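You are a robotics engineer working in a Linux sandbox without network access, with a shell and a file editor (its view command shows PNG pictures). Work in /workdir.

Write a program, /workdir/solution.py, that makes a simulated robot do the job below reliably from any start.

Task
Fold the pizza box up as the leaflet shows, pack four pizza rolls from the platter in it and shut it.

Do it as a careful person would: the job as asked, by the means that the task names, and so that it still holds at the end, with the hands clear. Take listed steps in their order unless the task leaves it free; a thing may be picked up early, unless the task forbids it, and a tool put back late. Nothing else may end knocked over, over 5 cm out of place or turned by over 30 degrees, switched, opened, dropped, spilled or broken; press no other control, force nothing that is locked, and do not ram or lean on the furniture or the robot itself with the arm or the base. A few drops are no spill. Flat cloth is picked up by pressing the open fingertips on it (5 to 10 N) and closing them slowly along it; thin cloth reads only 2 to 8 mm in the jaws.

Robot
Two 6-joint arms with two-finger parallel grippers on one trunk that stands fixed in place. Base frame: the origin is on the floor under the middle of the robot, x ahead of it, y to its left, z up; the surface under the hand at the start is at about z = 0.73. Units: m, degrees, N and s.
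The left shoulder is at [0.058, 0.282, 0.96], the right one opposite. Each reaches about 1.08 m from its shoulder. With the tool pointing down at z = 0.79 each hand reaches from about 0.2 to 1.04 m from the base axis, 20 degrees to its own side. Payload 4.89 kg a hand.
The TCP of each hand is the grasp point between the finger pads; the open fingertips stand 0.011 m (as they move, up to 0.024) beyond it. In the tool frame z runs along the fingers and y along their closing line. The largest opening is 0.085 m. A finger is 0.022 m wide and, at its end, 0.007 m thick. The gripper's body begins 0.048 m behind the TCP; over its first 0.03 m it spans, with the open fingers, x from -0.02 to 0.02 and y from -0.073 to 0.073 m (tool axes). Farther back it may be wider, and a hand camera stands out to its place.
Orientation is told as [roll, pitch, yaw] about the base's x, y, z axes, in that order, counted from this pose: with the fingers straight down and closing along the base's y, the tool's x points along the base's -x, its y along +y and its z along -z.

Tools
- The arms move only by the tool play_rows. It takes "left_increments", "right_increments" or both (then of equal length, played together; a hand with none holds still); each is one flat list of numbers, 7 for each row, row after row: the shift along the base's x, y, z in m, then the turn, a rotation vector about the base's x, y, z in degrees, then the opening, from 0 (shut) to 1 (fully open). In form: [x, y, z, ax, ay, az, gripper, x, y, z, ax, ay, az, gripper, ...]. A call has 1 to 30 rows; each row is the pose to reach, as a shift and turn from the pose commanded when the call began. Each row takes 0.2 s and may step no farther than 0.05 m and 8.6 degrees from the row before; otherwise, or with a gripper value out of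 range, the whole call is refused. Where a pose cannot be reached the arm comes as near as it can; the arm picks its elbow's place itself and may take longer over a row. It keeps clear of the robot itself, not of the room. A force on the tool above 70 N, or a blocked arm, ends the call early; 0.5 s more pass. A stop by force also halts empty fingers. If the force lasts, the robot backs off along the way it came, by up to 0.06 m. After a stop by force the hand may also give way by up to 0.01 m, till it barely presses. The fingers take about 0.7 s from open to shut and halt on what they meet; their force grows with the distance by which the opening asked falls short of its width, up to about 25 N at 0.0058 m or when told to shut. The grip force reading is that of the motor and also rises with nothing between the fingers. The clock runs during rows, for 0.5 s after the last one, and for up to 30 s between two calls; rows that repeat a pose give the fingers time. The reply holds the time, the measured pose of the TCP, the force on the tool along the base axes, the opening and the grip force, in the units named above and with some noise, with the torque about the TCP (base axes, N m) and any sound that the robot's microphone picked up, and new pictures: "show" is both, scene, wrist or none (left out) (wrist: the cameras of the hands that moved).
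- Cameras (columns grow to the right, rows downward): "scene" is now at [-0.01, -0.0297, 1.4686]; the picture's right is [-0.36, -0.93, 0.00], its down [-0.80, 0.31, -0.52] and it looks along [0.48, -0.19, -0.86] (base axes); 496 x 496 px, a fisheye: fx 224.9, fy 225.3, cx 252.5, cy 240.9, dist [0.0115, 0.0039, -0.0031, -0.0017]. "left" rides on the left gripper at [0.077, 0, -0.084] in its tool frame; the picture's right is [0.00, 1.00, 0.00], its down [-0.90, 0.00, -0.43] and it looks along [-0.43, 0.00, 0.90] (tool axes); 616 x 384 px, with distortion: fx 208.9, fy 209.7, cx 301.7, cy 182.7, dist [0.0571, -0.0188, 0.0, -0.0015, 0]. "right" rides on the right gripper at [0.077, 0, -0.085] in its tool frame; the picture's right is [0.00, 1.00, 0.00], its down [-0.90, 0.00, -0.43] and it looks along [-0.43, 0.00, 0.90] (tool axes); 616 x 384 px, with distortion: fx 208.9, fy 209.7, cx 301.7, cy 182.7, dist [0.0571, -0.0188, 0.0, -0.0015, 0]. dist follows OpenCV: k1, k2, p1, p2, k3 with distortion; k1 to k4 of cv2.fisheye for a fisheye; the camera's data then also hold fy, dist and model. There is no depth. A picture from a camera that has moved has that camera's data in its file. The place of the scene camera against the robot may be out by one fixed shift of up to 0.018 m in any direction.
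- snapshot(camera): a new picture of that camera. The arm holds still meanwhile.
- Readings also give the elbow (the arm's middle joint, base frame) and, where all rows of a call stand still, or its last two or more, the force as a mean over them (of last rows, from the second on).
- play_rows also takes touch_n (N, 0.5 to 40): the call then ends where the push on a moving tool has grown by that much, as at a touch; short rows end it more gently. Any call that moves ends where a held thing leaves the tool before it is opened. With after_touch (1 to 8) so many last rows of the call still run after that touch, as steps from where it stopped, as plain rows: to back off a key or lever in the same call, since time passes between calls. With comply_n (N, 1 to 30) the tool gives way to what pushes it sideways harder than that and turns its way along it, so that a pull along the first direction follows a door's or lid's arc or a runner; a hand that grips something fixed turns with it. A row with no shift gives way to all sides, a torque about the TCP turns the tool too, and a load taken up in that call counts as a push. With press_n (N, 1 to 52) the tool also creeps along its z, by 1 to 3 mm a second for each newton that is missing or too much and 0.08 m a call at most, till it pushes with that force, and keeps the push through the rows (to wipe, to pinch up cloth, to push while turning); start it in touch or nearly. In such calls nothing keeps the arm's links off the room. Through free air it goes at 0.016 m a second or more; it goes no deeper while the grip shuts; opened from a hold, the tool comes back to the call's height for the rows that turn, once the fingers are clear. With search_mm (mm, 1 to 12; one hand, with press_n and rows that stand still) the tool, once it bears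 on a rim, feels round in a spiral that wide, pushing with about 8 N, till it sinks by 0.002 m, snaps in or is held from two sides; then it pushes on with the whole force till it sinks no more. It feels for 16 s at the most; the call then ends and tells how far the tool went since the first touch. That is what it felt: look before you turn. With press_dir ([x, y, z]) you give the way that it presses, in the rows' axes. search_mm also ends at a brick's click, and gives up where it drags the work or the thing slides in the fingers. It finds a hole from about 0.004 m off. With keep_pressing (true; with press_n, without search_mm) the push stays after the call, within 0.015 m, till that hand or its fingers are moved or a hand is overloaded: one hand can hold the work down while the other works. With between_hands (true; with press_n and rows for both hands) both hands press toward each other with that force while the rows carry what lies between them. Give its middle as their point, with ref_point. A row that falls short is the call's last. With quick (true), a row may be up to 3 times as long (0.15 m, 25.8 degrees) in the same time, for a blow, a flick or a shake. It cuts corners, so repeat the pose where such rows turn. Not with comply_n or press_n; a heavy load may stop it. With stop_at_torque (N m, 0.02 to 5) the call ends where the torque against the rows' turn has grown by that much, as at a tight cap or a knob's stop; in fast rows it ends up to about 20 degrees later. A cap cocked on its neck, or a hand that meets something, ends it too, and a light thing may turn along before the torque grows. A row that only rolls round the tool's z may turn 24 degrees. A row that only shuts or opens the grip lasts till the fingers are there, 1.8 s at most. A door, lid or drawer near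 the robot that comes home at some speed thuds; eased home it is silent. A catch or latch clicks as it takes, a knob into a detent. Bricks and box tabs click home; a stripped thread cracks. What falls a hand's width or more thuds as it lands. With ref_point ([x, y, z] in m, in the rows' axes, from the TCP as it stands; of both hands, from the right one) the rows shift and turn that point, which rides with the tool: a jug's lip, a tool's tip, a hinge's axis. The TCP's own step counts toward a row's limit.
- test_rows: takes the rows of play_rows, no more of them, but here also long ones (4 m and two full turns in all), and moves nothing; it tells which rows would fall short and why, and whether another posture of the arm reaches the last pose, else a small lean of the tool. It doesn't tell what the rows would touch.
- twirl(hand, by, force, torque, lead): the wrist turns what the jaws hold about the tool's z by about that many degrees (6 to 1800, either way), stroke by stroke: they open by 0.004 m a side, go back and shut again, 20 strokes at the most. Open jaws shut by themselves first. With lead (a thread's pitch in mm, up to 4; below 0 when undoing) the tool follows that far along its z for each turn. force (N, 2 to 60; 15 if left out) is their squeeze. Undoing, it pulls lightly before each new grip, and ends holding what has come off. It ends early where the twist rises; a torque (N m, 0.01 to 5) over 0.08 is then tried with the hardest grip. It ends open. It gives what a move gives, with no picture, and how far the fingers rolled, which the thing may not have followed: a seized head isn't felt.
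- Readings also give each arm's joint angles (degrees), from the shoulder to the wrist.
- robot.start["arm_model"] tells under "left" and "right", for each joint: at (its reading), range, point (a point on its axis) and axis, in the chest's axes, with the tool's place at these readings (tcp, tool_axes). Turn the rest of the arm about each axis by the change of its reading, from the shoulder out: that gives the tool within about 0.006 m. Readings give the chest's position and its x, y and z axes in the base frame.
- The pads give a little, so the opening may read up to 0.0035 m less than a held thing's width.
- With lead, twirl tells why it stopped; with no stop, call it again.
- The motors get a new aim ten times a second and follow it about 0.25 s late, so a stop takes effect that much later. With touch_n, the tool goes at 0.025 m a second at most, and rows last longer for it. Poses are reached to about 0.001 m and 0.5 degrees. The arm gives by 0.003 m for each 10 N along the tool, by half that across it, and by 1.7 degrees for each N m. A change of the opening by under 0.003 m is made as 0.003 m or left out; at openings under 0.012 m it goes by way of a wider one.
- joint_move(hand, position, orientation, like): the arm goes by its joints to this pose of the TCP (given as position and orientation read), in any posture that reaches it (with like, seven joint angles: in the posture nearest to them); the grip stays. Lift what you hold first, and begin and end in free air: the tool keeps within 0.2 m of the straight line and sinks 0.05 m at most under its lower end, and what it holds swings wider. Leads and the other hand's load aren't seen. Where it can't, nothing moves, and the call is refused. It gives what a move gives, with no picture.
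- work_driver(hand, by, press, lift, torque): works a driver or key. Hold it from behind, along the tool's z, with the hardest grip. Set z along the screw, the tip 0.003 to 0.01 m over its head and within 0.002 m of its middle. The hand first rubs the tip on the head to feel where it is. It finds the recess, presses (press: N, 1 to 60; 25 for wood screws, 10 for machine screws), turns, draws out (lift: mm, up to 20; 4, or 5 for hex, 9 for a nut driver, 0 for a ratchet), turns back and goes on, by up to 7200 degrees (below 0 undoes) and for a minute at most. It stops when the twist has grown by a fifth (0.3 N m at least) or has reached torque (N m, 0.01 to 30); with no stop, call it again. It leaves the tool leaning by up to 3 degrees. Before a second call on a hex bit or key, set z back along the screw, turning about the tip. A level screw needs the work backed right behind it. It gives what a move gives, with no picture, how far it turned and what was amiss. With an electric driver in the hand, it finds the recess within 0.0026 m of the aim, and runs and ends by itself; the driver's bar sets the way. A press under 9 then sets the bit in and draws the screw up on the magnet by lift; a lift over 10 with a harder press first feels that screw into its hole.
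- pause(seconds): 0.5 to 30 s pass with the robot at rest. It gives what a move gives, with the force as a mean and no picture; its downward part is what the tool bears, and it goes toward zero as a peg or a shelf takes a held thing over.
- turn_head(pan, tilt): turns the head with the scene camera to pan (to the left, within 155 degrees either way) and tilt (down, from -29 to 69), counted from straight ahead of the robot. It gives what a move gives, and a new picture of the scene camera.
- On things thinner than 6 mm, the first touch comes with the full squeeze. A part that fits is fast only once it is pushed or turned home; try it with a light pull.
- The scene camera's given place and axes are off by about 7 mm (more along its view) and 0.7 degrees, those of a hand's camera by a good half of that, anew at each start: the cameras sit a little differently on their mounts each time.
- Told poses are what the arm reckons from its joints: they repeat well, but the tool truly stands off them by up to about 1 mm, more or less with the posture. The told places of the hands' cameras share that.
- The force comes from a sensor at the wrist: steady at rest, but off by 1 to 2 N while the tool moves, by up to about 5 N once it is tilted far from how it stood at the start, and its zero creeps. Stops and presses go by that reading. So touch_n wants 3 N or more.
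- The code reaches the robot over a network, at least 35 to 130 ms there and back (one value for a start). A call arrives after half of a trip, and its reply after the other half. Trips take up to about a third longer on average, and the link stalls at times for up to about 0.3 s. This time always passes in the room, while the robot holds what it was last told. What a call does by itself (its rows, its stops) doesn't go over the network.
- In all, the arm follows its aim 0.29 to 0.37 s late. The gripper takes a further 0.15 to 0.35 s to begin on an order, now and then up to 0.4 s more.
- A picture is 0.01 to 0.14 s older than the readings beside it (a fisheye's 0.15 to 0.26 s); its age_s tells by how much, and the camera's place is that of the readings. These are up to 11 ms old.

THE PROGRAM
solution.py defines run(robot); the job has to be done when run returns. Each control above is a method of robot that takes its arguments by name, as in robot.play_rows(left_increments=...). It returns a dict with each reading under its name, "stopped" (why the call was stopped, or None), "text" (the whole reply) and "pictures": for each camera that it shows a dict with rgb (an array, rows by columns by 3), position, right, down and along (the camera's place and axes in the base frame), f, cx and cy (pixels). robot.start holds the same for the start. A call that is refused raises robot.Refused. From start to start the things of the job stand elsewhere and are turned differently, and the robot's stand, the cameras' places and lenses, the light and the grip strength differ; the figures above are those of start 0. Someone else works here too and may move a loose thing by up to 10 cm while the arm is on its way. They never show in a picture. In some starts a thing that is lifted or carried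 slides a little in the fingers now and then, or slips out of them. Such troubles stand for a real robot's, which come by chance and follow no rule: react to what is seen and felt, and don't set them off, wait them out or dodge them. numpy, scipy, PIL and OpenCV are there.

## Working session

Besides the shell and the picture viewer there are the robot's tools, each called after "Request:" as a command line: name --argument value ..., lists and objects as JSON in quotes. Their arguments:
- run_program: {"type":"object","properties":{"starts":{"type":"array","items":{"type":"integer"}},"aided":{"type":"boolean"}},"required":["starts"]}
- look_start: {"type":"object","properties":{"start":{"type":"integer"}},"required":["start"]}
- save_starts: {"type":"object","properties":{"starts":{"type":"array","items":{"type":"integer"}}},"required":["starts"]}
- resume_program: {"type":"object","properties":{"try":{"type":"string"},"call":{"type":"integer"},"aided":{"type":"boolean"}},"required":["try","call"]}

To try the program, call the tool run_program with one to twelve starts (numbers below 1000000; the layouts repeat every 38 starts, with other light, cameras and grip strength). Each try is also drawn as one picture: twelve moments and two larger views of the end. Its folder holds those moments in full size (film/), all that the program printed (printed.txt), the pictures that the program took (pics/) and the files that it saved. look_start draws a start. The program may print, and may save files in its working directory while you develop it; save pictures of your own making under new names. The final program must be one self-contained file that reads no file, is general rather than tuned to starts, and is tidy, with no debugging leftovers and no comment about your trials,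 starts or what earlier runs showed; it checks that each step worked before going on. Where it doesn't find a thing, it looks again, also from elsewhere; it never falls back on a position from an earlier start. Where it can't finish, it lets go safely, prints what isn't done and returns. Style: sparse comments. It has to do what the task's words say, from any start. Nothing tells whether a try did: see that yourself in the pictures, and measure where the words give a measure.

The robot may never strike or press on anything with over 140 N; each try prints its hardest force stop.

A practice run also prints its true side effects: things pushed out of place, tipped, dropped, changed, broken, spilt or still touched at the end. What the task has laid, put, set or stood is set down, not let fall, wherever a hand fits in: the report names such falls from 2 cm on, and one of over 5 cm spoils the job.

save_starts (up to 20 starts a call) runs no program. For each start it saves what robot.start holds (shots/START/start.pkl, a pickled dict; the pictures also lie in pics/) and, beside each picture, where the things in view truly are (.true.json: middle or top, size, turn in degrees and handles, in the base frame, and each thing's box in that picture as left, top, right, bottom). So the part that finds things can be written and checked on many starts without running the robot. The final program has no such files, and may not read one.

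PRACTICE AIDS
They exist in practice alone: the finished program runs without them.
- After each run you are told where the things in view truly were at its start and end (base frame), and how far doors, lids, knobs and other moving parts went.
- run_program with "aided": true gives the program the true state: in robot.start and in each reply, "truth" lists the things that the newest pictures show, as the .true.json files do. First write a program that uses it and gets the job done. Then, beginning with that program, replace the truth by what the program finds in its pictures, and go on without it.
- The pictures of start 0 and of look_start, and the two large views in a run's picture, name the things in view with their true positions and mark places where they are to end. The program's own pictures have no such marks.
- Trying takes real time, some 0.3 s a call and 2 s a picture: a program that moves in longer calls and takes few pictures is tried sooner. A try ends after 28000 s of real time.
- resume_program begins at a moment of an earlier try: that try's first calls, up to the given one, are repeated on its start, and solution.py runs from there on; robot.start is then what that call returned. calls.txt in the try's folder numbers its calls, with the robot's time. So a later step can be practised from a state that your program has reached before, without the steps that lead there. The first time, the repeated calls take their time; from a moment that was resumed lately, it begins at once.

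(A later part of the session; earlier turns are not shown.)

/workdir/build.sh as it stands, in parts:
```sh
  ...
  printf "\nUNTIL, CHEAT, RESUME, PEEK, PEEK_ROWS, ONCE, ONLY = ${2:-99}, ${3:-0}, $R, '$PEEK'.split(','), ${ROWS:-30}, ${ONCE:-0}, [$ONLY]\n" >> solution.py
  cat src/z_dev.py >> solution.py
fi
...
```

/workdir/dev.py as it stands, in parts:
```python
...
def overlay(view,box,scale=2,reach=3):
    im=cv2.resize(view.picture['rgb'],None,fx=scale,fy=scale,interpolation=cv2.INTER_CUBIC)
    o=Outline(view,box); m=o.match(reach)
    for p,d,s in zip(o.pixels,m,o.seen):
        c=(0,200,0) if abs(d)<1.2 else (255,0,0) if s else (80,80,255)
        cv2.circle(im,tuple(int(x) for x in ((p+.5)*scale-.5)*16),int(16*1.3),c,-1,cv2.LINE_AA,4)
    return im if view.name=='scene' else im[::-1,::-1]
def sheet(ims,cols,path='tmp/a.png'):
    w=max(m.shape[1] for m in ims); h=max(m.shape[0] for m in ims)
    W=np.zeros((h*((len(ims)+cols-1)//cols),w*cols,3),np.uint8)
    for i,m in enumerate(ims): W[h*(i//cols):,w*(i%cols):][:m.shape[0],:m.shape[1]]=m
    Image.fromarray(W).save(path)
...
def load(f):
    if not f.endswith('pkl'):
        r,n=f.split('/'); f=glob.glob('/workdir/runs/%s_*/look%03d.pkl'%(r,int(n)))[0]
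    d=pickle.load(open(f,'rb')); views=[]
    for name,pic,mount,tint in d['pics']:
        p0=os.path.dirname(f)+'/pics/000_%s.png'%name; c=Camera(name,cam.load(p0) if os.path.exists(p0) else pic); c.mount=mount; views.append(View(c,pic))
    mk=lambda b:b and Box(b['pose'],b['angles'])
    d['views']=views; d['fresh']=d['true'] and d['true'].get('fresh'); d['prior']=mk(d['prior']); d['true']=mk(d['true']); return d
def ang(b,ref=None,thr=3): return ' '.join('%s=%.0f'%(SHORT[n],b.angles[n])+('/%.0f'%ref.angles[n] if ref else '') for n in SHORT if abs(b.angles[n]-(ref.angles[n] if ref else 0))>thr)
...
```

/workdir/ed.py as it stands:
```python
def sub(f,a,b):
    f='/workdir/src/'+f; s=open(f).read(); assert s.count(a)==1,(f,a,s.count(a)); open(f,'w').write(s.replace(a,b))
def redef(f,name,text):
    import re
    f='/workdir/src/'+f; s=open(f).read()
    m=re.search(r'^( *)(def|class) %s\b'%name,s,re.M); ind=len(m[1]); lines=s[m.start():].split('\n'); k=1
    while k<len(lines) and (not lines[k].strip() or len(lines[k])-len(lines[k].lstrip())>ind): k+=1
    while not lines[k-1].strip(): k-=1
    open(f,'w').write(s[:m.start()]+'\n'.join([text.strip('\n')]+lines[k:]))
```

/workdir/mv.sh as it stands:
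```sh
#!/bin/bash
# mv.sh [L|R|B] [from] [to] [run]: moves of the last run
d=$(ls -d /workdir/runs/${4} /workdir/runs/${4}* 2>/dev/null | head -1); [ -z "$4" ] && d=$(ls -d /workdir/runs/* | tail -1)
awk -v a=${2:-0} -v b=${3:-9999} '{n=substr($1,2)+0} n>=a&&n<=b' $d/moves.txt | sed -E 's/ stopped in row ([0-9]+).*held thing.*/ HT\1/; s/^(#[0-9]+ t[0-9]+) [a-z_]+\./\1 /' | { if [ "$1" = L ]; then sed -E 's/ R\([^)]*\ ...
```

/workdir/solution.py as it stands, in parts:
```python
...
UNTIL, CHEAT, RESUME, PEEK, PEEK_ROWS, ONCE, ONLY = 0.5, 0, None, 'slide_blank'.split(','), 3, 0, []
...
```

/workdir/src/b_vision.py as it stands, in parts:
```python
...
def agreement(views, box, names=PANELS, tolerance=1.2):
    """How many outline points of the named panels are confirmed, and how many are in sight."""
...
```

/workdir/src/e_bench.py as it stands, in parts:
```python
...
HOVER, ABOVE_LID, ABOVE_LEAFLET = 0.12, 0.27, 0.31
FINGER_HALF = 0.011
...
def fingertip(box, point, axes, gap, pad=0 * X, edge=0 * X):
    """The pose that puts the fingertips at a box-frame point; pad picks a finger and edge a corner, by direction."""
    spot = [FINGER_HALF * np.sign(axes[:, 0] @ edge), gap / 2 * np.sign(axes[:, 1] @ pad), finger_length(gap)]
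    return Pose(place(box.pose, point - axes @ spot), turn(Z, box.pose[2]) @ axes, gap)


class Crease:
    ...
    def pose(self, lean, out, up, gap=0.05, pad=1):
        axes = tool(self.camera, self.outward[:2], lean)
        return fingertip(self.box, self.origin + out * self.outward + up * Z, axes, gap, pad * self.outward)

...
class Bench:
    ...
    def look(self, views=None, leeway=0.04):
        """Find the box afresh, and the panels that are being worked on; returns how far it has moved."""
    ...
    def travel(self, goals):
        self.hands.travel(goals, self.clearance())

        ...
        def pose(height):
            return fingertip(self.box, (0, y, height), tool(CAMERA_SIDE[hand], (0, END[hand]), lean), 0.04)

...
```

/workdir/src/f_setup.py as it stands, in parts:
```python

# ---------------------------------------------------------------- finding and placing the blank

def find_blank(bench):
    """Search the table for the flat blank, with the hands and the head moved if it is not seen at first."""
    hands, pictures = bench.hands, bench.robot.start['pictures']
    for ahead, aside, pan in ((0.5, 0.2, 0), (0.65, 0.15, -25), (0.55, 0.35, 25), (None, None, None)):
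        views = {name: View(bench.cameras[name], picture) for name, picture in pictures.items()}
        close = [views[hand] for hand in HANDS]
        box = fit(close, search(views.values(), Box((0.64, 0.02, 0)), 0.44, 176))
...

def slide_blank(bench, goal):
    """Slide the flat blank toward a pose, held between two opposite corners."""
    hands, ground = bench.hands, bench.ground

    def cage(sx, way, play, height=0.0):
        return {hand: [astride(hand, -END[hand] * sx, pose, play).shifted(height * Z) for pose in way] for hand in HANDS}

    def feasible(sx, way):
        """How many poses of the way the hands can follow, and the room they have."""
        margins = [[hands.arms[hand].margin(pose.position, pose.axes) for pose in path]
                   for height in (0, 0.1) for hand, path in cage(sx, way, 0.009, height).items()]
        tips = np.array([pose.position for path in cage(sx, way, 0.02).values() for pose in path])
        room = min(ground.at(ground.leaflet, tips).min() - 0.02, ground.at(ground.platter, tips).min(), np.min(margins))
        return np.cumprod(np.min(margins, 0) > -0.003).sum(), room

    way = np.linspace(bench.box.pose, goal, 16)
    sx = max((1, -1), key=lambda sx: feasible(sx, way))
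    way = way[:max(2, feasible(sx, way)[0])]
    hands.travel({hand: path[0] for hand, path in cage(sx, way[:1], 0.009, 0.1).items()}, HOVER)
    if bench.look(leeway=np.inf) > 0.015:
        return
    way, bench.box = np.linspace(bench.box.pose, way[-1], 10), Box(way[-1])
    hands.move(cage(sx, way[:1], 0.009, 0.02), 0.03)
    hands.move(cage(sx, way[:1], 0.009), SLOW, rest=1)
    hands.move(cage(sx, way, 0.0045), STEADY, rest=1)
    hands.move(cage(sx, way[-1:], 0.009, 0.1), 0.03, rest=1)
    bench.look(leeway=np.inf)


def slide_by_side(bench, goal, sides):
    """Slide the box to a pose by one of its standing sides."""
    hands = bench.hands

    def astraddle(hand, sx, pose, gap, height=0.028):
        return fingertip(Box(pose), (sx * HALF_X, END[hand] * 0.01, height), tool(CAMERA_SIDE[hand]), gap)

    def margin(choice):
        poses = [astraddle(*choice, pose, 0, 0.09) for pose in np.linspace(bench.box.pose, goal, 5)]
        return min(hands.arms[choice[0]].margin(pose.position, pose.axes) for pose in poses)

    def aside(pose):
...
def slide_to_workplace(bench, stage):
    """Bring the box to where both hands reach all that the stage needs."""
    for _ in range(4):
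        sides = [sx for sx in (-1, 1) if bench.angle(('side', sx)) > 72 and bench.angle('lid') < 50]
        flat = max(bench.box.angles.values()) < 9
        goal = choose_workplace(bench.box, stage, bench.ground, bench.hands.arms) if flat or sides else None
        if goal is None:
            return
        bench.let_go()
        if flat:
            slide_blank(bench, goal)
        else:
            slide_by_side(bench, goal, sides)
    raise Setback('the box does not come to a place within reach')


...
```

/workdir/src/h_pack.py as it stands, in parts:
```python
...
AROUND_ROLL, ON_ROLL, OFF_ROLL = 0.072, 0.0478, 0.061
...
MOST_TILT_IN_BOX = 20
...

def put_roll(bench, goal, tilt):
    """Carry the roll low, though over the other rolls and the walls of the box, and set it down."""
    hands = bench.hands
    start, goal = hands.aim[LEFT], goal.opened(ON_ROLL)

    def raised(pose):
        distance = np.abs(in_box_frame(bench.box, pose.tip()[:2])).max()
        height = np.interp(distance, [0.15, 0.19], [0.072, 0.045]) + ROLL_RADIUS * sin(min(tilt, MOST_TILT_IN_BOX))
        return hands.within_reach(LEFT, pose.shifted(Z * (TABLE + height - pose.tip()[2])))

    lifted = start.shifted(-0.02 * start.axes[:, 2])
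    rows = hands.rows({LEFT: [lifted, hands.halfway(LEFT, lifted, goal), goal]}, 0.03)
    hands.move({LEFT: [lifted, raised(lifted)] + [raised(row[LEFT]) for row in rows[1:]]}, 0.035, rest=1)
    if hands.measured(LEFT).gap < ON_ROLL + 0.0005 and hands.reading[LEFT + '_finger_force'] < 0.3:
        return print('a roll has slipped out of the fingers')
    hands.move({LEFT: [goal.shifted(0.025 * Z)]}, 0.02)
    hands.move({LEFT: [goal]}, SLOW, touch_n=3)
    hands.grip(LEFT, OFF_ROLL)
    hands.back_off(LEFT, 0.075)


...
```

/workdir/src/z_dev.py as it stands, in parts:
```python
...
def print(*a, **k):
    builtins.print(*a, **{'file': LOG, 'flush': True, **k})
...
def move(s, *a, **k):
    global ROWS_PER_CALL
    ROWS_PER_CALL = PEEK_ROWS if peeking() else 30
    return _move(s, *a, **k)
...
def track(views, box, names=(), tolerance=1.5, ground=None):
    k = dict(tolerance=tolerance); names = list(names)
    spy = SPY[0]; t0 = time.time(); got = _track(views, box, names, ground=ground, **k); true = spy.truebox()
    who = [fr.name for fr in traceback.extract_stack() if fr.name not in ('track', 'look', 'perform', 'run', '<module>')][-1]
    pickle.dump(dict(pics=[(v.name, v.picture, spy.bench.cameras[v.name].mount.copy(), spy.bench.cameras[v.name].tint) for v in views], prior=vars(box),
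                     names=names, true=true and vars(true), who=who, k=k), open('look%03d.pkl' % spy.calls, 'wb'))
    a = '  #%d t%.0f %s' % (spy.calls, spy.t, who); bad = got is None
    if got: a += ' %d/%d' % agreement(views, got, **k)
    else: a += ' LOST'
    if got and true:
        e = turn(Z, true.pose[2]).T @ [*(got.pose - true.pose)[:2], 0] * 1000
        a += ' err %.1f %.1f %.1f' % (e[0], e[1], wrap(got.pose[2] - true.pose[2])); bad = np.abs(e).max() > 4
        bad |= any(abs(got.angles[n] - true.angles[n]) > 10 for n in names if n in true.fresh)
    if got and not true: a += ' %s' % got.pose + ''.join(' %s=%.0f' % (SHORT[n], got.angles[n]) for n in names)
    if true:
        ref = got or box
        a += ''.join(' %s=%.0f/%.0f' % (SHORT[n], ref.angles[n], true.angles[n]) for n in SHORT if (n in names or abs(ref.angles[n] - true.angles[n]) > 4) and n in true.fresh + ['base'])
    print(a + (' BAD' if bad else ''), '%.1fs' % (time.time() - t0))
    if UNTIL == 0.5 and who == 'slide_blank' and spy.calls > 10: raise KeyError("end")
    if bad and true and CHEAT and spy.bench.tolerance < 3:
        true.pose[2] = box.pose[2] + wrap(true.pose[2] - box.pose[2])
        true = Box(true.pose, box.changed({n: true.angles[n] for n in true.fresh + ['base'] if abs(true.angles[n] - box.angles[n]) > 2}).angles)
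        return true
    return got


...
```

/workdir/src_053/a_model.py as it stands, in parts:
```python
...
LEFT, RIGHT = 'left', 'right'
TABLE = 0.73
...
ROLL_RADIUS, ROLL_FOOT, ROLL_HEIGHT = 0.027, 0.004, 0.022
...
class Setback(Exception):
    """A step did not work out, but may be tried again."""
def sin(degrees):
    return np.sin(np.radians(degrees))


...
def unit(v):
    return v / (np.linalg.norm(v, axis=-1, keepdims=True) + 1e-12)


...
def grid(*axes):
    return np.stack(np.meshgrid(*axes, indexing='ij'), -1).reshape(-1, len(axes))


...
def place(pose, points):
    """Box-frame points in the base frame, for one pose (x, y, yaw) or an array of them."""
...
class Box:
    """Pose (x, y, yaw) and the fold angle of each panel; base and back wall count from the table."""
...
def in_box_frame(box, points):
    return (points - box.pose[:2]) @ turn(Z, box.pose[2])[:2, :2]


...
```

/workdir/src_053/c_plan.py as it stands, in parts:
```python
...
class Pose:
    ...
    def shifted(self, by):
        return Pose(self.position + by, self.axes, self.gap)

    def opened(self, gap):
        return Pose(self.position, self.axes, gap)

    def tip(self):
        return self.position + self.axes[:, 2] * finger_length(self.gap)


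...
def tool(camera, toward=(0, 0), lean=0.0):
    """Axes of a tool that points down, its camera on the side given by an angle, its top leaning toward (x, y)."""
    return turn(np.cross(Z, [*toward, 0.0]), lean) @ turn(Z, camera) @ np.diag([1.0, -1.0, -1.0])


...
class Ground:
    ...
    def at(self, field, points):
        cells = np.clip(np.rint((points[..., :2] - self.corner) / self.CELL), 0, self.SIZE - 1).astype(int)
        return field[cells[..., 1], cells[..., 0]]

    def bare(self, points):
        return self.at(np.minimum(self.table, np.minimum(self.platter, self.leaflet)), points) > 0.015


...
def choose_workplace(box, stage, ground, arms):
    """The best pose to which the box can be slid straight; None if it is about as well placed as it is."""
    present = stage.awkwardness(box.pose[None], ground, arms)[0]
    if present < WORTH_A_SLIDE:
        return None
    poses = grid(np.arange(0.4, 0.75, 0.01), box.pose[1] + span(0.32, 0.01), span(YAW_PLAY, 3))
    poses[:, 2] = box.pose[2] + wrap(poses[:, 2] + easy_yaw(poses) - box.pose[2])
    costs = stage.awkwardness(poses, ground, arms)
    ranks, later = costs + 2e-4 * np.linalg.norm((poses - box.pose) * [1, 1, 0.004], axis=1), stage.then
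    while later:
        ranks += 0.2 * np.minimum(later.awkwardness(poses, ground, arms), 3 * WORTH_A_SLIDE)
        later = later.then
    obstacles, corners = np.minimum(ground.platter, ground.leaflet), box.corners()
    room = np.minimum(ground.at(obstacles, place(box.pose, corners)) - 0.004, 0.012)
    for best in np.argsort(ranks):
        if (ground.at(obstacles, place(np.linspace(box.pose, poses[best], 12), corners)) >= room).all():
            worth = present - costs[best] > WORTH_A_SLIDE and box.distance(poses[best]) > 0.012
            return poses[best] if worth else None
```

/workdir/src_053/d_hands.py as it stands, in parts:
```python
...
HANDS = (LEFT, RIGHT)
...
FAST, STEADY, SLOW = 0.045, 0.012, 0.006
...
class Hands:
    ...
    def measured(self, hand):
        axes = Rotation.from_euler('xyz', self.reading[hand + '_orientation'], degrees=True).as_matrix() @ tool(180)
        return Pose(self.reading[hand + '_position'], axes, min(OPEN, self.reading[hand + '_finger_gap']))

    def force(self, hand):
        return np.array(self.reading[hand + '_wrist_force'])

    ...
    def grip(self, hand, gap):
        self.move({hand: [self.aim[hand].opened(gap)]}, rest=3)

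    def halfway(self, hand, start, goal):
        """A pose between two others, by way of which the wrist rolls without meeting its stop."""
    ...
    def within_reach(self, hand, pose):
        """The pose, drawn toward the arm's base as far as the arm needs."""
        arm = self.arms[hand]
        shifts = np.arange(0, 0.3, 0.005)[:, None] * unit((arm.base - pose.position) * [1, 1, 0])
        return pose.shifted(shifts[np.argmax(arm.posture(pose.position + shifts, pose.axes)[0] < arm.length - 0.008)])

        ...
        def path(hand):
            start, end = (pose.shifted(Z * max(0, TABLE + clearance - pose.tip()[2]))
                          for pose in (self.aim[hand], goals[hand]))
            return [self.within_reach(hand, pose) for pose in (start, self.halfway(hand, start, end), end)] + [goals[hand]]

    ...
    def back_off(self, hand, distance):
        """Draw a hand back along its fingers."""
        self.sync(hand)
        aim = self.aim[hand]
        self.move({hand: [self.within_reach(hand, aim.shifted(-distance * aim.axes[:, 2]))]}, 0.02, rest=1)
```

View /workdir/tmp/a.png

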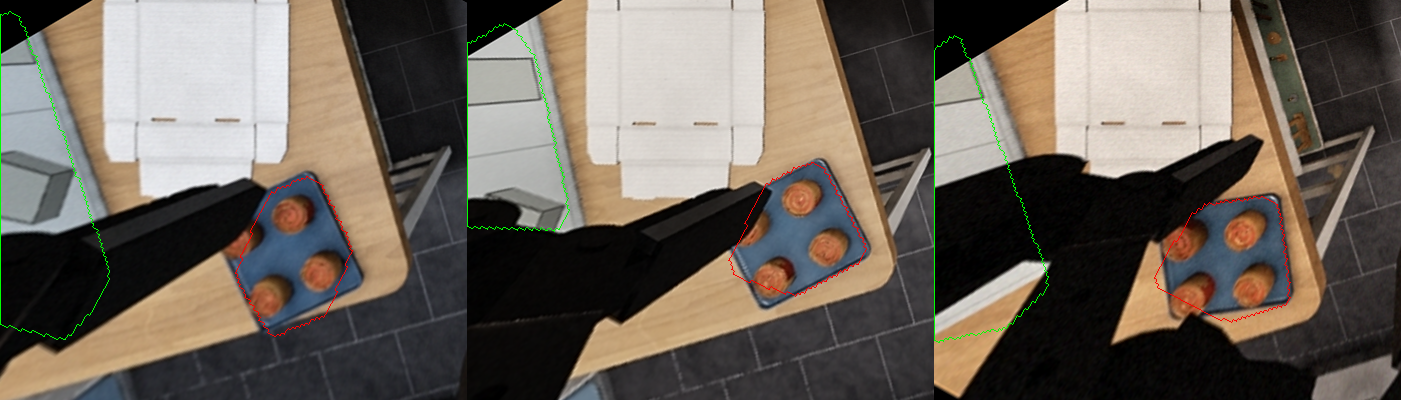

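```bash
cd /workdir && export OMP_NUM_THREADS=1; python3 - <<'E'
from ed import *
redef('f_setup.py','astride','''
def astride(pose, sx, points, play, height):
    """The fingertips beside the blank on one of its sides, with the edges of the pads at two points of its outline."""
    a, b = np.array(points)
    outward = unit((b - a)[::-1] * (1, -1))
    x, y = (a + b) / 2 + outward * (FINGER_HALF + play)
    axes = tool(sx * np.degrees(np.arctan2(outward[1], outward[0])))
    return fingertip(Box(pose), (sx * x, y, height), axes, np.linalg.norm(b - a))
''')
redef('f_setup.py','slide_blank','''
def slide_blank(bench, goal):
    """Slide the flat blank toward a pose, caged between two opposite corners."""
    hands, ground = bench.hands, bench.ground

    def cage(hold, way, height=-0.0007, play=0.013):
        return {hand: [astride(pose, *hold[hand], play, height) for pose in way] for hand in HANDS}

    def feasible(hold, way):
        """How many poses of the way the hands can follow, and the room they have."""
        margins = np.min([[hands.arms[hand].margin(pose.position, pose.axes) for pose in path]
                          for height in (0, 0.1) for hand, path in cage(hold, way, height).items()], 0)
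        fingers = np.array([[pose.position + grid([-0.011, 0.011], [-1, 1], [0]) * (1, pose.gap / 2 + 0.008, 0)
                             @ pose.axes.T for pose in path] for path in cage(hold, way).values()])
        platter, leaflet = (ground.at(field, fingers).min((0, 2)) for field in (ground.platter, ground.leaflet))
        clear = (margins > -0.003) & (platter > 0.012 + 0.005 * bench.attempt)
        return np.cumprod(clear).sum(), np.min([margins, platter, leaflet])

    way = np.linspace(bench.box.pose, goal, 16)
    hold = max(({LEFT: (sx, FRONT_CORNER), RIGHT: (-sx, BACK_CORNER)} for sx in (1, -1)),
               key=lambda hold: feasible(hold, way))
    if feasible(hold, way)[0] < 3:
        # no hand gets at a front corner, so draw the blank back by its wings first
        hold = {LEFT: (1, WING_SHOULDER), RIGHT: (-1, WING_SHOULDER)}
        way = np.linspace(way[0], [*place(way[0], 0.045 * Y)[:2], way[0, 2]], 4)
    count = feasible(hold, way)[0]
    if count < 3 or not ground.lets_pass(bench.box, way[count - 1]):
        raise Setback('there is no room to slide the blank')
    hands.travel({hand: path[0] for hand, path in cage(hold, way[:1], 0.1).items()}, HOVER)
    if bench.look(leeway=np.inf) > 0.015:
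        return
    way = np.linspace(bench.box.pose, way[count - 1], 10)
    hands.move(cage(hold, way[:1], 0.035), 0.03)
    for height in (0.006, -0.0007):
        hands.move(cage(hold, way[:1], height), SLOW, rest=2)
        if any(hands.force(hand)[2] > 5 and hands.measured(hand).tip()[2] > TABLE + 0.0018 for hand in HANDS):
            raise Setback('a finger did not come down beside the blank')
    bench.box = Box(way[-1])
    hands.move(cage(hold, way, play=0.0007), STEADY, rest=1)
    hands.move(cage(hold, way[-1:], 0.1), 0.03, rest=1)
    bench.look(leeway=np.inf)
''')
sub('f_setup.py','''finding and placing the blank

''','''finding and placing the blank

FRONT_CORNER = (0.103, -0.149), (0.1357, -0.1163)
BACK_CORNER = (0.1357, 0.1141), (0.103, 0.1468)
WING_SHOULDER = (0.111, 0.17), (0.125, 0.235)


''')
sub('f_setup.py','''    for _ in range(4):
        sides =''','''    for _ in range(5):
        sides =''')
sub('c_plan.py','''    obstacles, corners = np.minimum(ground.platter, ground.leaflet), box.corners()
    room = np.minimum(ground.at(obstacles, place(box.pose, corners)) - 0.004, 0.012)
    for best in np.argsort(ranks):
        if (ground.at(obstacles, place(np.linspace(box.pose, poses[best], 12), corners)) >= room).all():
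''','''    for best in np.argsort(ranks)[:3000]:
        if ground.lets_pass(box, poses[best]):
''')
sub('c_plan.py','''    def bare(self, points):''','''    def lets_pass(self, box, goal):
        """Whether the box can be slid straight to a pose without coming at the platter or the leaflet."""
        corners = place(np.linspace(box.pose, goal, 12), box.corners())
        room = np.minimum(self.at(self.platter, corners), self.at(self.leaflet, corners))
        return (room >= np.minimum(room[0] - 0.004, 0.012)).all()

    def bare(self, points):''')
E
python3 - <<'E'
from dev import *
for pts in (FRONT_CORNER,BACK_CORNER,WING_SHOULDER):
  for sx in (1,-1):
    p=astride((0,0,0),sx,pts,0,0); print(p.tip(),p.axes[:,0],p.gap)
import time; b=Box((0,0,0)); t=time.time(); [b.corners() for _ in range(100)]; print((time.time()-t)*10,'ms')
E
time NEAR=.02 python3 dry.py 7 2 22 34 31 24
```

```text
[ 0.1271 -0.1404  0.73  ] [ 0.7071 -0.7071  0.    ] 0.0462447834896002
[-0.1271 -0.1404  0.73  ] [0.7071 0.7071 0.    ] 0.0462447834896002
[0.1271 0.1382 0.73  ] [0.7071 0.7071 0.    ] 0.04624478348960021
[-0.1271  0.1382  0.73  ] [ 0.7071 -0.7071  0.    ] 0.04624478348960021
[0.1288 0.2002 0.73  ] [ 0.9776 -0.2106  0.    ] 0.06649060083951713
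[-0.1288  0.2002  0.73  ] [0.9776 0.2106 0.    ] 0.06649060083951713
0.20012140274047852 ms
7 1:(0.64 -0.09 151)c3 t559 4 | arms | leaf
2 1:(0.65 -0.12 152)c9 t550 4 | arms | leaf
22 1:(0.48 0.18 171)c7 13:(0.46 0.08 181)c5 t571 4 | arms | leaf
34 1:(0.53 0.10 162)c10 t551 4 | arms | leaf
31 1:(0.59 -0.21 149)c20 9:(0.67 -0.14 144)c1 t627 4 | arms | leaf
     14 pack_rolls.take_roll.travel left 1 far [-131 -242  156]
     14 pack_rolls.take_roll left 2 far [-202 -313   31]
     14 pack_rolls.take_roll.grip_roll left 2 far [-202 -313   31]
24 1:(0.46 0.12 183)c12 13:(0.52 0.05 166)c4 t567 4 | arms | leaf
real	0m16.825s
user	0m16.483s
sys	0m0.336s
```

```bash
cd /workdir && export OMP_NUM_THREADS=1; python3 - <<'E'
from ed import *
sub('c_plan.py','np.argsort(ranks)[:3000]','np.argsort(ranks)')
redef('h_pack.py','put_roll','''
def carry_roll(bench, goal, tilt):
    """Carry the roll low, though over the other rolls and the walls; tells whether nothing kept it from coming down."""
    hands = bench.hands
    start, goal = hands.aim[LEFT], goal.opened(ON_ROLL)

    def raised(pose):
        distance = np.abs(in_box_frame(bench.box, pose.tip()[:2])).max()
        height = np.interp(distance, [0.15, 0.19], [0.072, 0.045]) + ROLL_RADIUS * sin(min(tilt, MOST_TILT_IN_BOX))
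        return hands.within_reach(LEFT, pose.shifted(Z * (TABLE + height - pose.tip()[2])))

    lifted = start.shifted(-0.02 * start.axes[:, 2])
    rows = hands.rows({LEFT: [lifted, hands.halfway(LEFT, lifted, goal), goal]}, 0.03)
    hands.move({LEFT: [lifted, raised(lifted)] + [raised(row[LEFT]) for row in rows[1:]]}, 0.035, rest=1)
    if hands.measured(LEFT).gap < ON_ROLL + 0.0005 and hands.reading[LEFT + '_finger_force'] < 0.3:
        print('a roll has slipped out of the fingers')
    elif hands.move({LEFT: [goal.shifted(0.025 * Z)]}, STEADY, touch_n=6):
        hands.move({LEFT: [goal]}, SLOW, touch_n=3)
    return not hands.reading['stopped'] or hands.aim[LEFT].position[2] < goal.position[2] + 0.012


def put_roll(bench, goal, tilt):
    """Set the roll down at the goal, or back where it was if something is in the way."""
    hands = bench.hands
    for pose in (goal, hands.aim[LEFT]):
        with contextlib.suppress(Setback):
            if carry_roll(bench, pose, tilt):
                break
    hands.grip(LEFT, OFF_ROLL)
    hands.back_off(LEFT, 0.075)
''')
sub('z_dev.py','''if UNTIL == 0.5 and who == 'slide_blank' and spy.calls > 10: raise KeyError("end")\n    ''','')
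E
grep -h 'inspect_lid' runs/05[39]_*/log.txt runs/049_*/log.txt | cut -c1-120; cat src/b_vision.py
```

```text
  #340 t629 inspect_lid 175/215 err -0.6 0.6 -0.2 BW=90/90 FL=105/97 1.7s
  #354 t664 inspect_lid 131/176 err 1.3 0.4 -0.2 BW=89/90 3.9s
  #403 t736 inspect_lid 129/165 err 0.5 -2.7 -0.2 BW=86/90 LID=76/71 3.8s
  #417 t773 inspect_lid 100/136 err 2.3 -2.6 -0.2 BW=86/90 3.7s
  #434 t809 inspect_lid 89/124 err 2.3 -2.5 0.0 BW=86/90 2.9s
  #451 t844 inspect_lid 92/125 err 2.6 -2.6 -0.1 BW=86/90 2.6s
  #468 t880 inspect_lid 94/129 err 2.5 -2.5 -0.1 BW=86/90 2.8s
  #394 t729 inspect_lid 201/227 err 0.8 -0.0 0.3 BW=90/90 FL=98/93 1.7s
  #408 t765 inspect_lid 126/165 err -0.3 -0.6 0.6 BW=90/90 FL=98/103 4.1s
  #593 t1071 inspect_lid 153/179 err 1.5 -1.3 0.3 BW=89/90 FL=94/103 1.2s
  #607 t1105 inspect_lid 102/140 err 2.8 -0.8 0.2 BW=89/90 FL=94/103 4.1s
  #355 t724 inspect_lid 161/182 err -0.1 0.6 -0.2 BW=90/90 LID=87/70 1.9s
  #365 t747 inspect_lid 153/179 err -0.3 0.2 0.0 BW=87/88 IW=99/84 WT=80/95 1.9s
  #386 t797 inspect_lid 154/189 err 1.7 0.4 -0.0 BW=90/90 FL=94/103 IW=99/84 WT=80/95 1.8s
  #314 t600 inspect_lid 99/125 err 0.5 4.2 -0.7 BW=93/90 BAD 3.6s
  #328 t638 inspect_lid 66/95 err 1.6 4.2 -0.7 BW=93/90 LID=84/90 BAD 2.1s
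  #406 t736 inspect_lid 69/103 err -0.4 1.2 0.0 BW=93/90 3.4s
  #420 t772 inspect_lid 58/69 err 1.8 27.4 0.3 BW=73/90 LID=30/91 BAD 2.1s
  #293 t597 inspect_lid 85/117 err -0.4 -1.2 0.1 BW=91/90 3.6s
  #307 t635 inspect_lid 64/97 err 2.0 0.2 0.2 BW=93/90 LID=85/91 2.1s
  #347 t680 inspect_lid 101/115 err 0.6 3.1 -0.1 BW=93/90 LW=85/88 1.7s
  #361 t717 inspect_lid 87/101 err -1.6 1.0 -1.0 BW=91/90 FL=92/103 1.4s

# ---------------------------------------------------------------- seeing

def is_wood(rgb, level):
    r, g, b = np.moveaxis(rgb, -1, 0)
    return (r > 0.3 * level) & (r - b > 0.23 * r) & (g - b > 0.33 * (r - b)) & (g - b < 0.9 * (r - b))


def like_a_roll(rgb, level):
    """1 for sauce, less for crust and for wood, 0 for card and platter."""
    r, g, b = np.moveaxis(rgb, -1, 0)
    redness = np.interp(g / (r + 1) - 0.17 * r / level, [0.5, 0.6], [1, 0.4])
    return np.float32(redness * (r - b > np.maximum(0.3 * r, 0.035 * level)))


def is_blue(rgb, level):
    r, g, b = np.moveaxis(rgb, -1, 0)
    return (b > 0.3 * level) & (b - r > 0.17 * b) & (g > r)


class Camera:
    """What has been learnt of a camera: its colour cast, and its error of place (m) and turn (degrees)."""

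    def __init__(self, name, picture):
        self.name, self.mount, self.tint = name, np.zeros(6), np.ones(3, np.float32)
        rgb = picture['rgb'][::3, ::3].reshape(-1, 3).astype(np.float32)
        rgb = rgb[(rgb.max(1) < 245) & (rgb.min(1) > 35)]
        for tolerance in (0.3, 0.2, 0.12):
            greys = rgb[np.ptp(rgb / self.tint, axis=1) < tolerance * rgb.max(1)]
            if len(greys) > 100:
                self.tint = np.median(greys / greys.mean(1, keepdims=True), 0)


class View:
    """A picture, prepared for finding white card in it."""

    def __init__(self, camera, picture):
        self.name, self.mount, self.picture = camera.name, camera.mount, picture
        rgb = cv2.GaussianBlur(picture['rgb'].astype(np.float32), (0, 0), 0.6)
        self.rgb = np.minimum(rgb / camera.tint, 255 / camera.tint.max())
        high, low = self.rgb.max(2), self.rgb.min(2)
        self.level = level = np.percentile(high, 95)
        dark = (high < 0.24 * level).astype(np.uint8)
        dark = cv2.morphologyEx(dark, cv2.MORPH_OPEN, np.ones((5, 5), np.uint8))
        self.hidden = cv2.dilate(dark, np.ones((7, 7), np.uint8)) > 0
        self.whiteness = np.where(self.hidden, np.nan, low / (high + 0.17 * level)).astype(np.float32)

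    def camera(self):
        axes = np.array([self.picture[k] for k in ('right', 'down', 'along')], float).T
        return np.array(self.picture['position']) + axes @ self.mount[:3], axes @ turn(self.mount[3:], 1.0)

    def project(self, points):
        origin, axes = self.camera()
        x, y, z = np.moveaxis((points - origin) @ axes, -1, 0)
        k = self.picture['dist']
        if self.picture['model'] == 'fisheye':
            radius = np.hypot(x, y) + 1e-12
            angle = np.arctan2(radius, z)
            a = angle * angle
            scale = angle * (1 + a * (k[0] + a * (k[1] + a * (k[2] + a * k[3])))) / radius
            x, y = x * scale, y * scale
        else:
            z = np.maximum(z, 1e-4)
            x, y = x / z, y / z
            r = np.minimum(x * x + y * y, 3.6)
            scale = 1 + r * (k[0] + r * (k[1] + r * k[4]))
            x, y = (x * scale + 2 * k[2] * x * y + k[3] * (r + 2 * x * x),
                    y * scale + 2 * k[3] * x * y + k[2] * (r + 2 * y * y))
        pixels = np.stack([self.picture['cx'] + self.picture['f'] * x, self.picture['cy'] + self.picture['fy'] * y], -1)
        return np.clip(pixels, -1e4, 1e4)

    def sample(self, pixels, image=None):
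        """Image values at a 2-d array of pixels; nan outside the picture."""
        image = self.whiteness if image is None else image
        if not pixels.size:
            return np.zeros(pixels.shape[:-1] + image.shape[2:], np.float32)
        return cv2.remap(image, pixels.astype(np.float32), None, cv2.INTER_LINEAR, borderValue=(np.nan,) * 4)


class Outline:
    """The points of a box at which a view should show a white face ending, or passing behind a darker one.

    Offsets from them count in pixels, or in 0.8 mm where the card is so near that this is more.
    """

    def __init__(self, view, box, names=PANELS):
        self.view = view
        frames = box.frames()
        origin, _ = view.camera()
        self.names = list(names)
        parts = []
        for index, name in enumerate(self.names):
            panel, (rotation, shift) = PANELS[name], frames[name]
            eye = (origin - shift) @ rotation
            cut = (((eye - panel.rim) * panel.rim_normals).sum(1) > 0) & (rotation[2, 2] < 0.9)
            rim, normals = np.vstack([panel.rim, panel.rim[cut]]), np.vstack([panel.rim_normals, panel.rim_normals[cut]])
            near = np.arange(len(rim)) < len(panel.rim)
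            rim[:, 2] = CARD * (near == (eye[2] > CARD / 2))
            parts.append((rim, rim @ rotation.T + shift, np.cross(Z, normals) @ rotation.T, normals @ rotation.T,
                          np.tile(rotation[:, 2] * np.sign(eye[2]), (len(rim), 1)), np.full(len(rim), index), near))
        local, world, tangents, outward, facing, owner, near = map(np.concatenate, zip(*parts))
        distance = np.linalg.norm(world - origin, axis=1)
        rays = (world - origin) / distance[:, None]
        across = unit(np.cross(rays, tangents))
        across *= np.sign((across * outward).sum(1, keepdims=True))
        grain = np.maximum(1, 0.0008 * view.picture['f'] / distance)[:, None]
        offsets = np.array([-2.2, -0.2, 0.5, 1.5, 6.0])[:, None, None] * grain / view.picture['f']
        probes = rays + offsets * across
        depth, light = (a.reshape(5, -1) for a in cast(frames, origin, probes.reshape(-1, 3)))
        inside, outside = light[:2].min(0), light[2:4].max(0)
        apart = depth[3] > distance + 0.004
        behind = ((origin + probes[4] * np.minimum(depth[4], 9)[:, None] - world) * facing).sum(1) < -0.002
        hides = (light[2:4].min(0) > 0) & (outside + light[4] == 2 * LIT) & (light[:2].max(0) < LIT) & behind
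        keep = (near & (inside > outside) & ((outside == 0) | apart) | hides) & (depth[1] > distance - 0.005)
        across[hides] *= -1
        inside, outside = np.where(hides, LIT, inside), np.where(hides, light[:2].max(0), outside)
        self.local, self.owner, self.world = local[keep], owner[keep], world[keep]
        self.across, self.free = across[keep], (outside + light[4] == 0)[keep]
        self.certainty = np.where(inside - outside == LIT, 1.0, 0.35)[keep]
        self.pixels = view.project(self.world)
        along = unit(view.project(self.world + tangents[keep] * 1e-4) - self.pixels)
        self.normals = along[:, ::-1] * [1, -1]
        beside = view.project(self.world + self.across * 1e-4) - self.pixels
        self.normals *= np.sign((self.normals * beside).sum(1, keepdims=True)) * grain[keep]

    def moved(self, frames):
        """How far along their normals the points lie elsewhere with these frames."""
        rotations = np.array([frames[name][0] for name in self.names])[self.owner]
        shifts = np.array([frames[name][1] for name in self.names])[self.owner]
        world = np.einsum('nij,nj->ni', rotations, self.local) + shifts
        return ((self.view.project(world) - self.pixels) * self.normals).sum(1) / ((self.normals ** 2).sum(1) + 1e-9)

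    def match(self, reach):
        """Offset to the best step from white within reach; nan where there is none."""
        steps = span(reach + 2.0, 0.5)
        pixels = self.pixels[:, None] + steps[:, None] * self.normals[:, None]
        beside = 1.2 * self.normals[:, None, ::-1] * [1, -1]
        profile = sum(self.view.sample(pixels + s * beside) for s in (-1, 0, 1)) / 3
        self.seen = np.isfinite(profile[:, np.abs(steps) <= 2]).all(1)
        drop = np.nan_to_num(profile[:, :-6] - profile[:, 6:] + profile[:, 1:-5] - profile[:, 5:-1]) / 2
        steps = steps[3:-3]
        before, middle, after = drop[:, :-2], drop[:, 1:-1], drop[:, 2:]
        peaks = (middle >= before) & (middle > after) & (middle > 0.07) & (profile[:, :-8] > 0.42)
        merit = np.where(peaks, np.minimum(middle, 0.2) * (1 - 0.5 * np.abs(steps[1:-1]) / reach), 0)
        best = (np.arange(len(drop)), merit.argmax(1))
        fine = 0.25 * (before - after)[best] / np.minimum((before - 2 * middle + after)[best], -1e-6)
        return np.where(self.seen & (merit[best] > 0), steps[1:-1][best[1]] + fine, np.nan)


def agreement(views, box, names=PANELS, tolerance=1.2):
    """How many outline points of the named panels are confirmed, and how many are in sight."""
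    found = seen = 0
    for view in views:
        outline = Outline(view, box, names)
        confirmed = np.abs(outline.match(tolerance + 1)) < tolerance
        found += confirmed.sum()
        seen += np.maximum(confirmed, outline.seen * outline.certainty).sum()
    return int(found), int(seen)


def fit(views, box, free=(), reaches=(10, 6, 4, 2.5, 2), moves=True, mounts=()):
    """The box with its pose, its free angles and the given camera mounts adjusted to the edges seen."""
    free = list(free)
    start = np.concatenate([box.pose, [box.angles[name] for name in free], *mounts])
    steps = np.array([1e-4, 1e-4, 0.05] + [0.1] * len(free) + ([1e-4] * 3 + [0.03] * 3) * len(mounts))
    doubt = np.array(([0.01, 0.01, 3.0] if moves else [1e-4, 1e-4, 0.03]) + [6.0] * len(free)
                     + ([0.002] * 3 + [0.2] * 3) * len(mounts))
    start[3 + len(free):] = 0
    values = np.concatenate([start[:3 + len(free)], *mounts])

    def apply(v):
        for i, mount in enumerate(mounts):
            mount[:] = v[3 + len(free) + 6 * i:][:6]
        return Box(v[:3], {**box.angles, **dict(zip(free, v[3:]))})

    for reach in reaches:
        outlines = [Outline(view, apply(values)) for view in views]
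        offsets = np.concatenate([outline.match(reach) for outline in outlines])
        columns = []
        for change in np.diag(steps):
            frames = apply(values + change).frames()
            columns.append(np.concatenate([outline.moved(frames) for outline in outlines]))
        good = np.isfinite(offsets)
        slopes, offsets = (np.array(columns).T / steps)[good], offsets[good]
        change = np.zeros(len(values))
        for scale in np.geomspace(reach, max(0.5, reach / 6), 6):
            weights = 0.5 / (1 + ((offsets - slopes @ change) / scale) ** 2) ** 2
            normal = slopes.T @ (slopes * weights[:, None]) + np.diag(doubt ** -2)
            change = np.linalg.solve(normal, slopes.T @ (weights * offsets) + (start - values) / doubt ** 2)
        values = values + change
    return apply(values)


def sweep(views, box, poses, width):
    """Contrast of the box's silhouette, taken width (m) to either side, at each of many poses."""
    total = np.zeros(len(poses))
    for view in views:
        outline = Outline(view, box)
        chosen = np.flatnonzero(outline.free)
        chosen = chosen[::len(chosen) // 70 + 1]
        rotation = turn(Z, box.pose[2])
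        points = (outline.world[chosen] - place(box.pose, [0, 0, 0])) @ rotation
        across = outline.across[chosen] @ rotation * width
        for part in np.array_split(np.arange(len(poses)), len(poses) // 4000 + 1):
            inside, outside = (view.sample(view.project(place(poses[part], points + s * across))) for s in (-1, 1))
            contrast = np.clip(inside - outside, -0.2, 0.2) - 0.05 - 0.5 * np.maximum(0, 0.55 - inside)
            total[part] += np.nansum(contrast, 1)
    return total


def search(views, box, reach, yaw_reach):
    """The best pose for the box within reach (m) and yaw_reach (degrees) of where it is supposed."""
    poses = box.pose + grid(span(reach, 0.02), span(reach, 0.02), span(yaw_reach, 8))
    scores = sweep(views, box, poses, 0.014)
    results = []
    for _ in range(4):
        pose = poses[scores.argmax()]
        near = pose + grid(span(0.018, 0.006), span(0.018, 0.006), span(8, 2))
        near_scores = sweep(views, Box(pose, box.angles), near, 0.006)
        results.append((near_scores.max(), near[near_scores.argmax()]))
        alike = (np.abs(poses[:, :2] - pose[:2]).max(1) < 0.03) & (np.abs(wrap(poses[:, 2] - pose[2])) < 12)
        scores[alike] = -np.inf
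    return Box(max(results, key=lambda result: result[0])[1], box.angles)


def likely_folds(name):
    """The states in which a panel that was worked on may have been left."""
    if name == 'front':
        lying = [(0, top, 4) for top in range(0, 105, 5)] + [(0, 0, inner) for inner in range(0, 105, 5)]
        raised = [(front, top, inner) for front in range(15, 70, 5)
                  for top, inner in ((35, 4), (46, 4), (50, 22), (59, 40), (50, 52))]
        return [LATCHED] + [dict(zip(('front', 'top', 'inner'), angles)) for angles in lying + raised]
    if name == 'back':
        ajar = [(back, lid) for lid in (0, 9, 18, 30, 45) for back in np.arange(0, 92, 2.5)]
        return [{'base': 0, 'back': back, 'lid': lid} for back, lid in ajar + [(90, a) for a in range(51, 91, 3)]]
    if name == 'base':
        return [{name: angle} for angle in np.arange(0, 16, 1.5)]
    return [{name: angle} for angle in range(-24 if name in EARS else 0, 124 if name == 'flap' else 104, 4)]


def cover(view, box, names, ground):
    """White minus wood where the named panels would be the only card in front of the bare table."""
    frames, origin = box.frames(), view.camera()[0]
    points = np.vstack([PANELS[name].face @ frames[name][0].T + frames[name][1] for name in names])
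    normals = np.vstack([np.tile(frames[name][0][:, 2], (len(PANELS[name].face), 1)) for name in names])
    rays, pixels = unit(points - origin), view.project(points)[None]
    alone = np.isinf(cast({name: frame for name, frame in frames.items() if name not in names}, origin, rays)[0])
    bare = ground.bare(origin + rays * (TABLE - origin[2]) / np.minimum(rays[:, 2:], -0.01))
    evidence = 1.0 * (view.sample(pixels)[0] > 0.6) * bare - is_wood(view.sample(pixels, view.rgb)[0], view.level)
    return (evidence * np.abs((rays * normals).sum(1)))[alone].sum()


def scan(views, box, name, ground):
    """The box with the state of one panel that the views bear out best."""
    def merit(angles):
        candidate, names = box.changed(angles), carried_by(name)
        found, seen = agreement(views, candidate, names, tolerance=2.5)
        change = sum(abs(angle - box.angles[n]) for n, angle in angles.items())
        if name in SIDES + EARS:
            return found - 0.25 * seen - 0.15 * change + sum(cover(view, candidate, names, ground) for view in views)
        return found - 0.4 * seen - 0.05 * change

    return box.changed(max([{}] + likely_folds(name), key=merit))


def track(views, box, unsure, tolerance, ground=None):
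    """The box as the views show it, with the unsure panels looked for afresh; None if they do not confirm it."""
    best, best_merit = None, 0
    for reach in (0, 0.12):
        guess = search(views, box, reach, 32) if reach else box
        guess = fit(views, guess, reaches=np.array([6, 2]) + tolerance)
        for name in PANELS:
            if name in unsure:
                guess = scan(views, guess, name, ground)
        guess = fit(views, guess, guess.springy(), reaches=np.array([4, 2, 0.5, 0]) + tolerance)
        found, seen = agreement(views, guess, tolerance=tolerance)
        if found > 30 and found - 0.5 * seen > best_merit:
            best, best_merit = guess, found - 0.5 * seen + 5
        if found > max(30, 0.8 * seen):
            break
    return best
```

```bash
cd /workdir && export OMP_NUM_THREADS=1; grep -l '#420 t772' runs/*/log.txt; tail -12 runs/053_start72/log.txt | cut -c1-130; python3 - <<'E'
from dev import *
ims=[]
for f in ('053_start72/look420','053_start61/look417'):
    d=load('runs/'+f+'.pkl')
    print(d['names'],ang(d['prior']),agreement(d['views'],d['true'],tolerance=2),agreement(d['views'],d['prior'],tolerance=2))
    for v in d['views']: ims.append(overlay(v,d['true'],2)[100:620,250:950])
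sheet(ims,2)
E
```

```text
runs/049_start18/log.txt
  #341 t691 free_spots 216/225 err 0.3 -0.5 -0.2 0.1s
  #341 t691 free_spots (34 37)e1 (30 -31)e1 (-34 36)e0 (-33 -31)e3
[15] #341 t691 tuck the wings in [   0.51     0.057 -190.997]
  #343 t691 tuck_wings 216/226 err 0.3 -0.5 -0.2 0.1s
  #355 t724 inspect_lid 161/182 err -0.1 0.6 -0.2 BW=90/90 LID=87/70 1.9s
[16] #355 t724 shut the lid [   0.512    0.062 -191.268]
   #360 shut_lid stopped in row 3 (left hand): the force on the tool changed by as much as was asked; the c
  #365 t747 inspect_lid 153/179 err -0.3 0.2 0.0 BW=87/88 IW=99/84 WT=80/95 1.9s
shut the lid: the lid does not stay shut
  #372 t759 look_again 137/163 err 0.4 2.6 -0.1 BW=89/88 IW=99/84 WT=80/95 1.9s
  #386 t797 inspect_lid 154/189 err 1.7 0.4 -0.0 BW=90/90 FL=94/103 IW=99/84 WT=80/95 1.8s
ALL DONE #386 t797Traceback (most recent call last):
  File "<stdin>", line 4, in <module>
  File "/workdir/dev.py", line 37, in load
    d=pickle.load(open(f,'rb')); views=[]
                  ~~~~^^^^^^^^
FileNotFoundError: [Errno 2] No such file or directory: 'runs/053_start72/look420.pkl'
```

View /workdir/tmp/a.png

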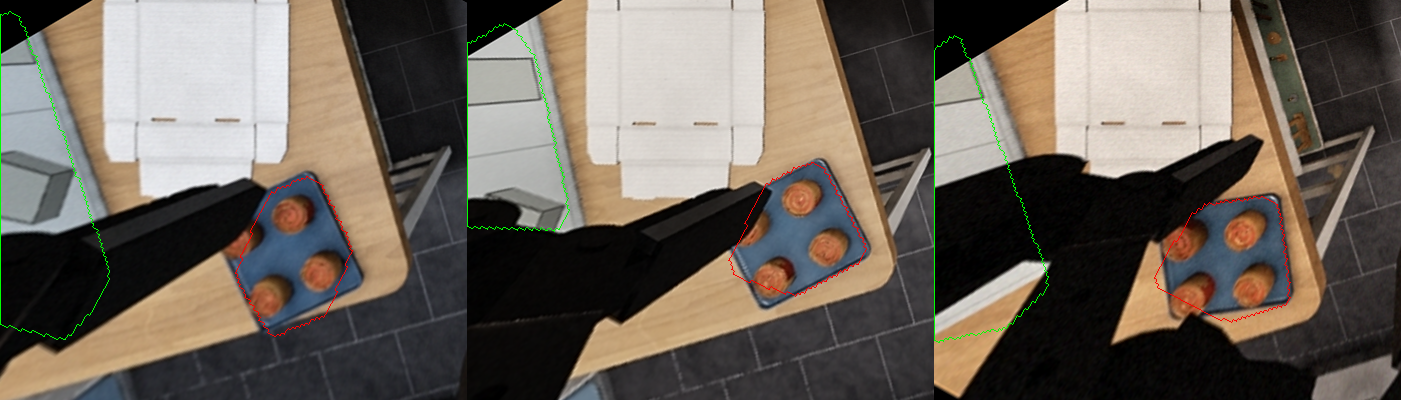

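```bash
cd /workdir && export OMP_NUM_THREADS=1; ./mv.sh L 344 386 053_start72 | cut -c1-150; python3 - <<'E'
from dev import *
ims=[]
for f in ('053_start72/look355','053_start72/look365','053_start61/look417'):
    d=load('runs/'+f+'.pkl')
    print(d['names'],ang(d['prior']),'|',ang(d['true']),agreement(d['views'],d['true'],tolerance=2),agreement(d['views'],d['prior'],tolerance=2))
    for v in d['views']: ims.append(overlay(v,d['true'],2)[150:550,330:900])
sheet(ims,2)
E
```

```text
#344 t694 travel L(-0.2 -131.2 66.3) F(0.9 0.7 -0.3) g70.3 f0.1
#345 t696 block L(-0.1 -103.5 15.2) F(0.6 0.4 -0.8) g70.3 f0.1
#346 t700 travel L(-0.0 -103.7 15.2) F(0.7 0.3 -0.5) g70.3 f0.1
#347 t706 tuck_wings L(-0.0 -103.6 15.2) F(0.6 0.4 -0.7) g70.3 f0.0
#348 t708 tuck_wings L(0.7 -126.9 105.0) F(1.3 0.3 -1.3) g70.3 f0.1
#349 t711 tuck_wings L(85.7 17.6 164.6) F(-1.1 0.3 3.6) g50.4 f0.0
#350 t714 tuck_wings L(56.1 7.7 157.1) F(6.4 -0.8 4.4) g51.1 f2.9
#351 t719 tuck_wings L(55.9 -41.0 88.3) F(4.9 1.3 3.1) g51.1 f2.8
#352 t722 tuck_wings L(93.9 -20.9 144.6) F(-1.6 0.5 0.6) g50.4 f0.1
#353 t724 travel L(0.1 -119.5 176.6) F(-0.5 0.5 -0.4) g15.0 f0.0
#356 t728 travel L(1.1 -113.7 176.6) F(0.2 0.4 -0.7) g15.0 f0.1
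#357 t731 block L(1.2 -113.8 176.6) F(0.3 0.4 -0.8) g15.0 f0.1
#358 t732 travel L(-0.2 -59.7 99.7) F(0.6 0.3 1.0) g70.3 f0.1
#359 t735 shut_lid L(-0.8 -59.6 94.9) F(2.3 1.4 21.5) g71.1 f9.4
#360 t736 shut_lid L(-0.9 -59.6 96.0) F(-0.2 -0.2 -0.2) g80.1 f0.9 stopped in row 3 (left hand): the force on the tool changed by as much as was asked
#361 t741 wait L(-0.3 -59.8 95.0) F(-0.7 0.6 4.9) g70.7 f1.5
#362 t744 shut_lid L(1.0 -60.5 100.0) F(0.5 -0.2 -0.9) g70.0 f0.1
#363 t747 travel L(1.0 -119.9 177.3) F(0.4 0.3 -0.4) g14.7 f0.0
#366 t751 grip L(0.5 -118.8 179.1) F(0.3 0.1 -0.3) g39.9 f0.0
#367 t753 back_off L(0.9 -133.3 257.8) F(0.7 0.3 -1.3) g39.9 f0.0
#368 t755 grip L(0.9 -133.3 257.7) F(0.6 0.3 -1.4) g39.9 f0.0
#369 t757 back_off L(0.8 -133.3 257.7) F(0.6 0.3 -1.4) g39.9 f0.0
#370 t759 travel L(0.0 -79.6 266.2) F(0.8 -0.6 -0.8) g14.7 f0.0
#373 t764 travel L(-0.4 -81.9 266.2) F(0.8 -0.8 -0.8) g14.7 f0.0
#374 t766 block L(-0.4 -81.9 266.1) F(0.7 -0.8 -0.7) g14.7 f0.0
#375 t770 travel L(0.3 -70.7 129.3) F(-0.2 -0.1 -0.9) g39.9 f0.1
#376 t774 shut_lid L(-0.1 -54.2 96.9) F(1.9 -3.5 4.2) g40.9 f1.9
#377 t777 shut_lid L(-0.5 -58.0 70.7) F(-0.2 -1.1 0.8) g40.3 f0.9
#378 t779 shut_lid L(0.1 -70.9 118.6) F(-0.3 -0.2 -1.1) g39.9 f0.1
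#379 t783 travel L(0.0 -59.6 99.6) F(0.2 -0.1 0.1) g70.0 f0.1
#380 t784 shut_lid L(0.1 -59.8 85.7) F(-0.6 -0.4 -0.2) g70.0 f0.0
#381 t786 shut_lid L(-0.3 -60.4 52.9) F(-0.5 -0.1 1.2) g70.0 f0.5
#382 t791 wait L(-0.3 -60.4 52.6) F(0.0 0.0 0.6) g70.0 f0.7
#383 t795 shut_lid L(0.2 -60.1 100.6) F(0.1 -0.4 -0.9) g70.0 f0.1
#384 t797 travel L(0.3 -119.5 177.1) F(-0.2 1.2 -0.7) g14.3 f0.1
['back'] BW=90 LBE=89 RBE=88 LFE=90 RFE=90 LID=68 LW=88 RW=88 LS=90 RS=90 FL=94 IW=99 WT=80 FW=90 | BW=90 LBE=90 RBE=90 LFE=90 RFE=90 LID=70 LW=64 RW=64 LS=89 RS=89 FL=94 IW=98 WT=81 FW=90 (200, 250) (12, 110)
['back'] BW=90 LBE=88 RBE=88 LFE=90 RFE=90 LID=90 LW=88 RW=88 LS=90 RS=90 FL=94 IW=99 WT=80 FW=90 | BW=88 LBE=90 RBE=90 LFE=90 RFE=90 LID=78 LW=64 RW=64 LS=89 RS=89 FL=91 IW=84 WT=95 FW=90 (186, 225) (115, 161)
['back'] BW=90 LBE=88 RBE=88 LFE=90 RFE=90 LID=90 LW=89 RW=88 LS=90 RS=90 FL=105 IW=99 WT=80 FW=90 | BW=90 LBE=90 RBE=90 LFE=90 RFE=90 LID=90 LW=68 RW=63 LS=90 RS=90 FL=103 IW=98 WT=82 FW=90 (208, 239) (170, 196)
```

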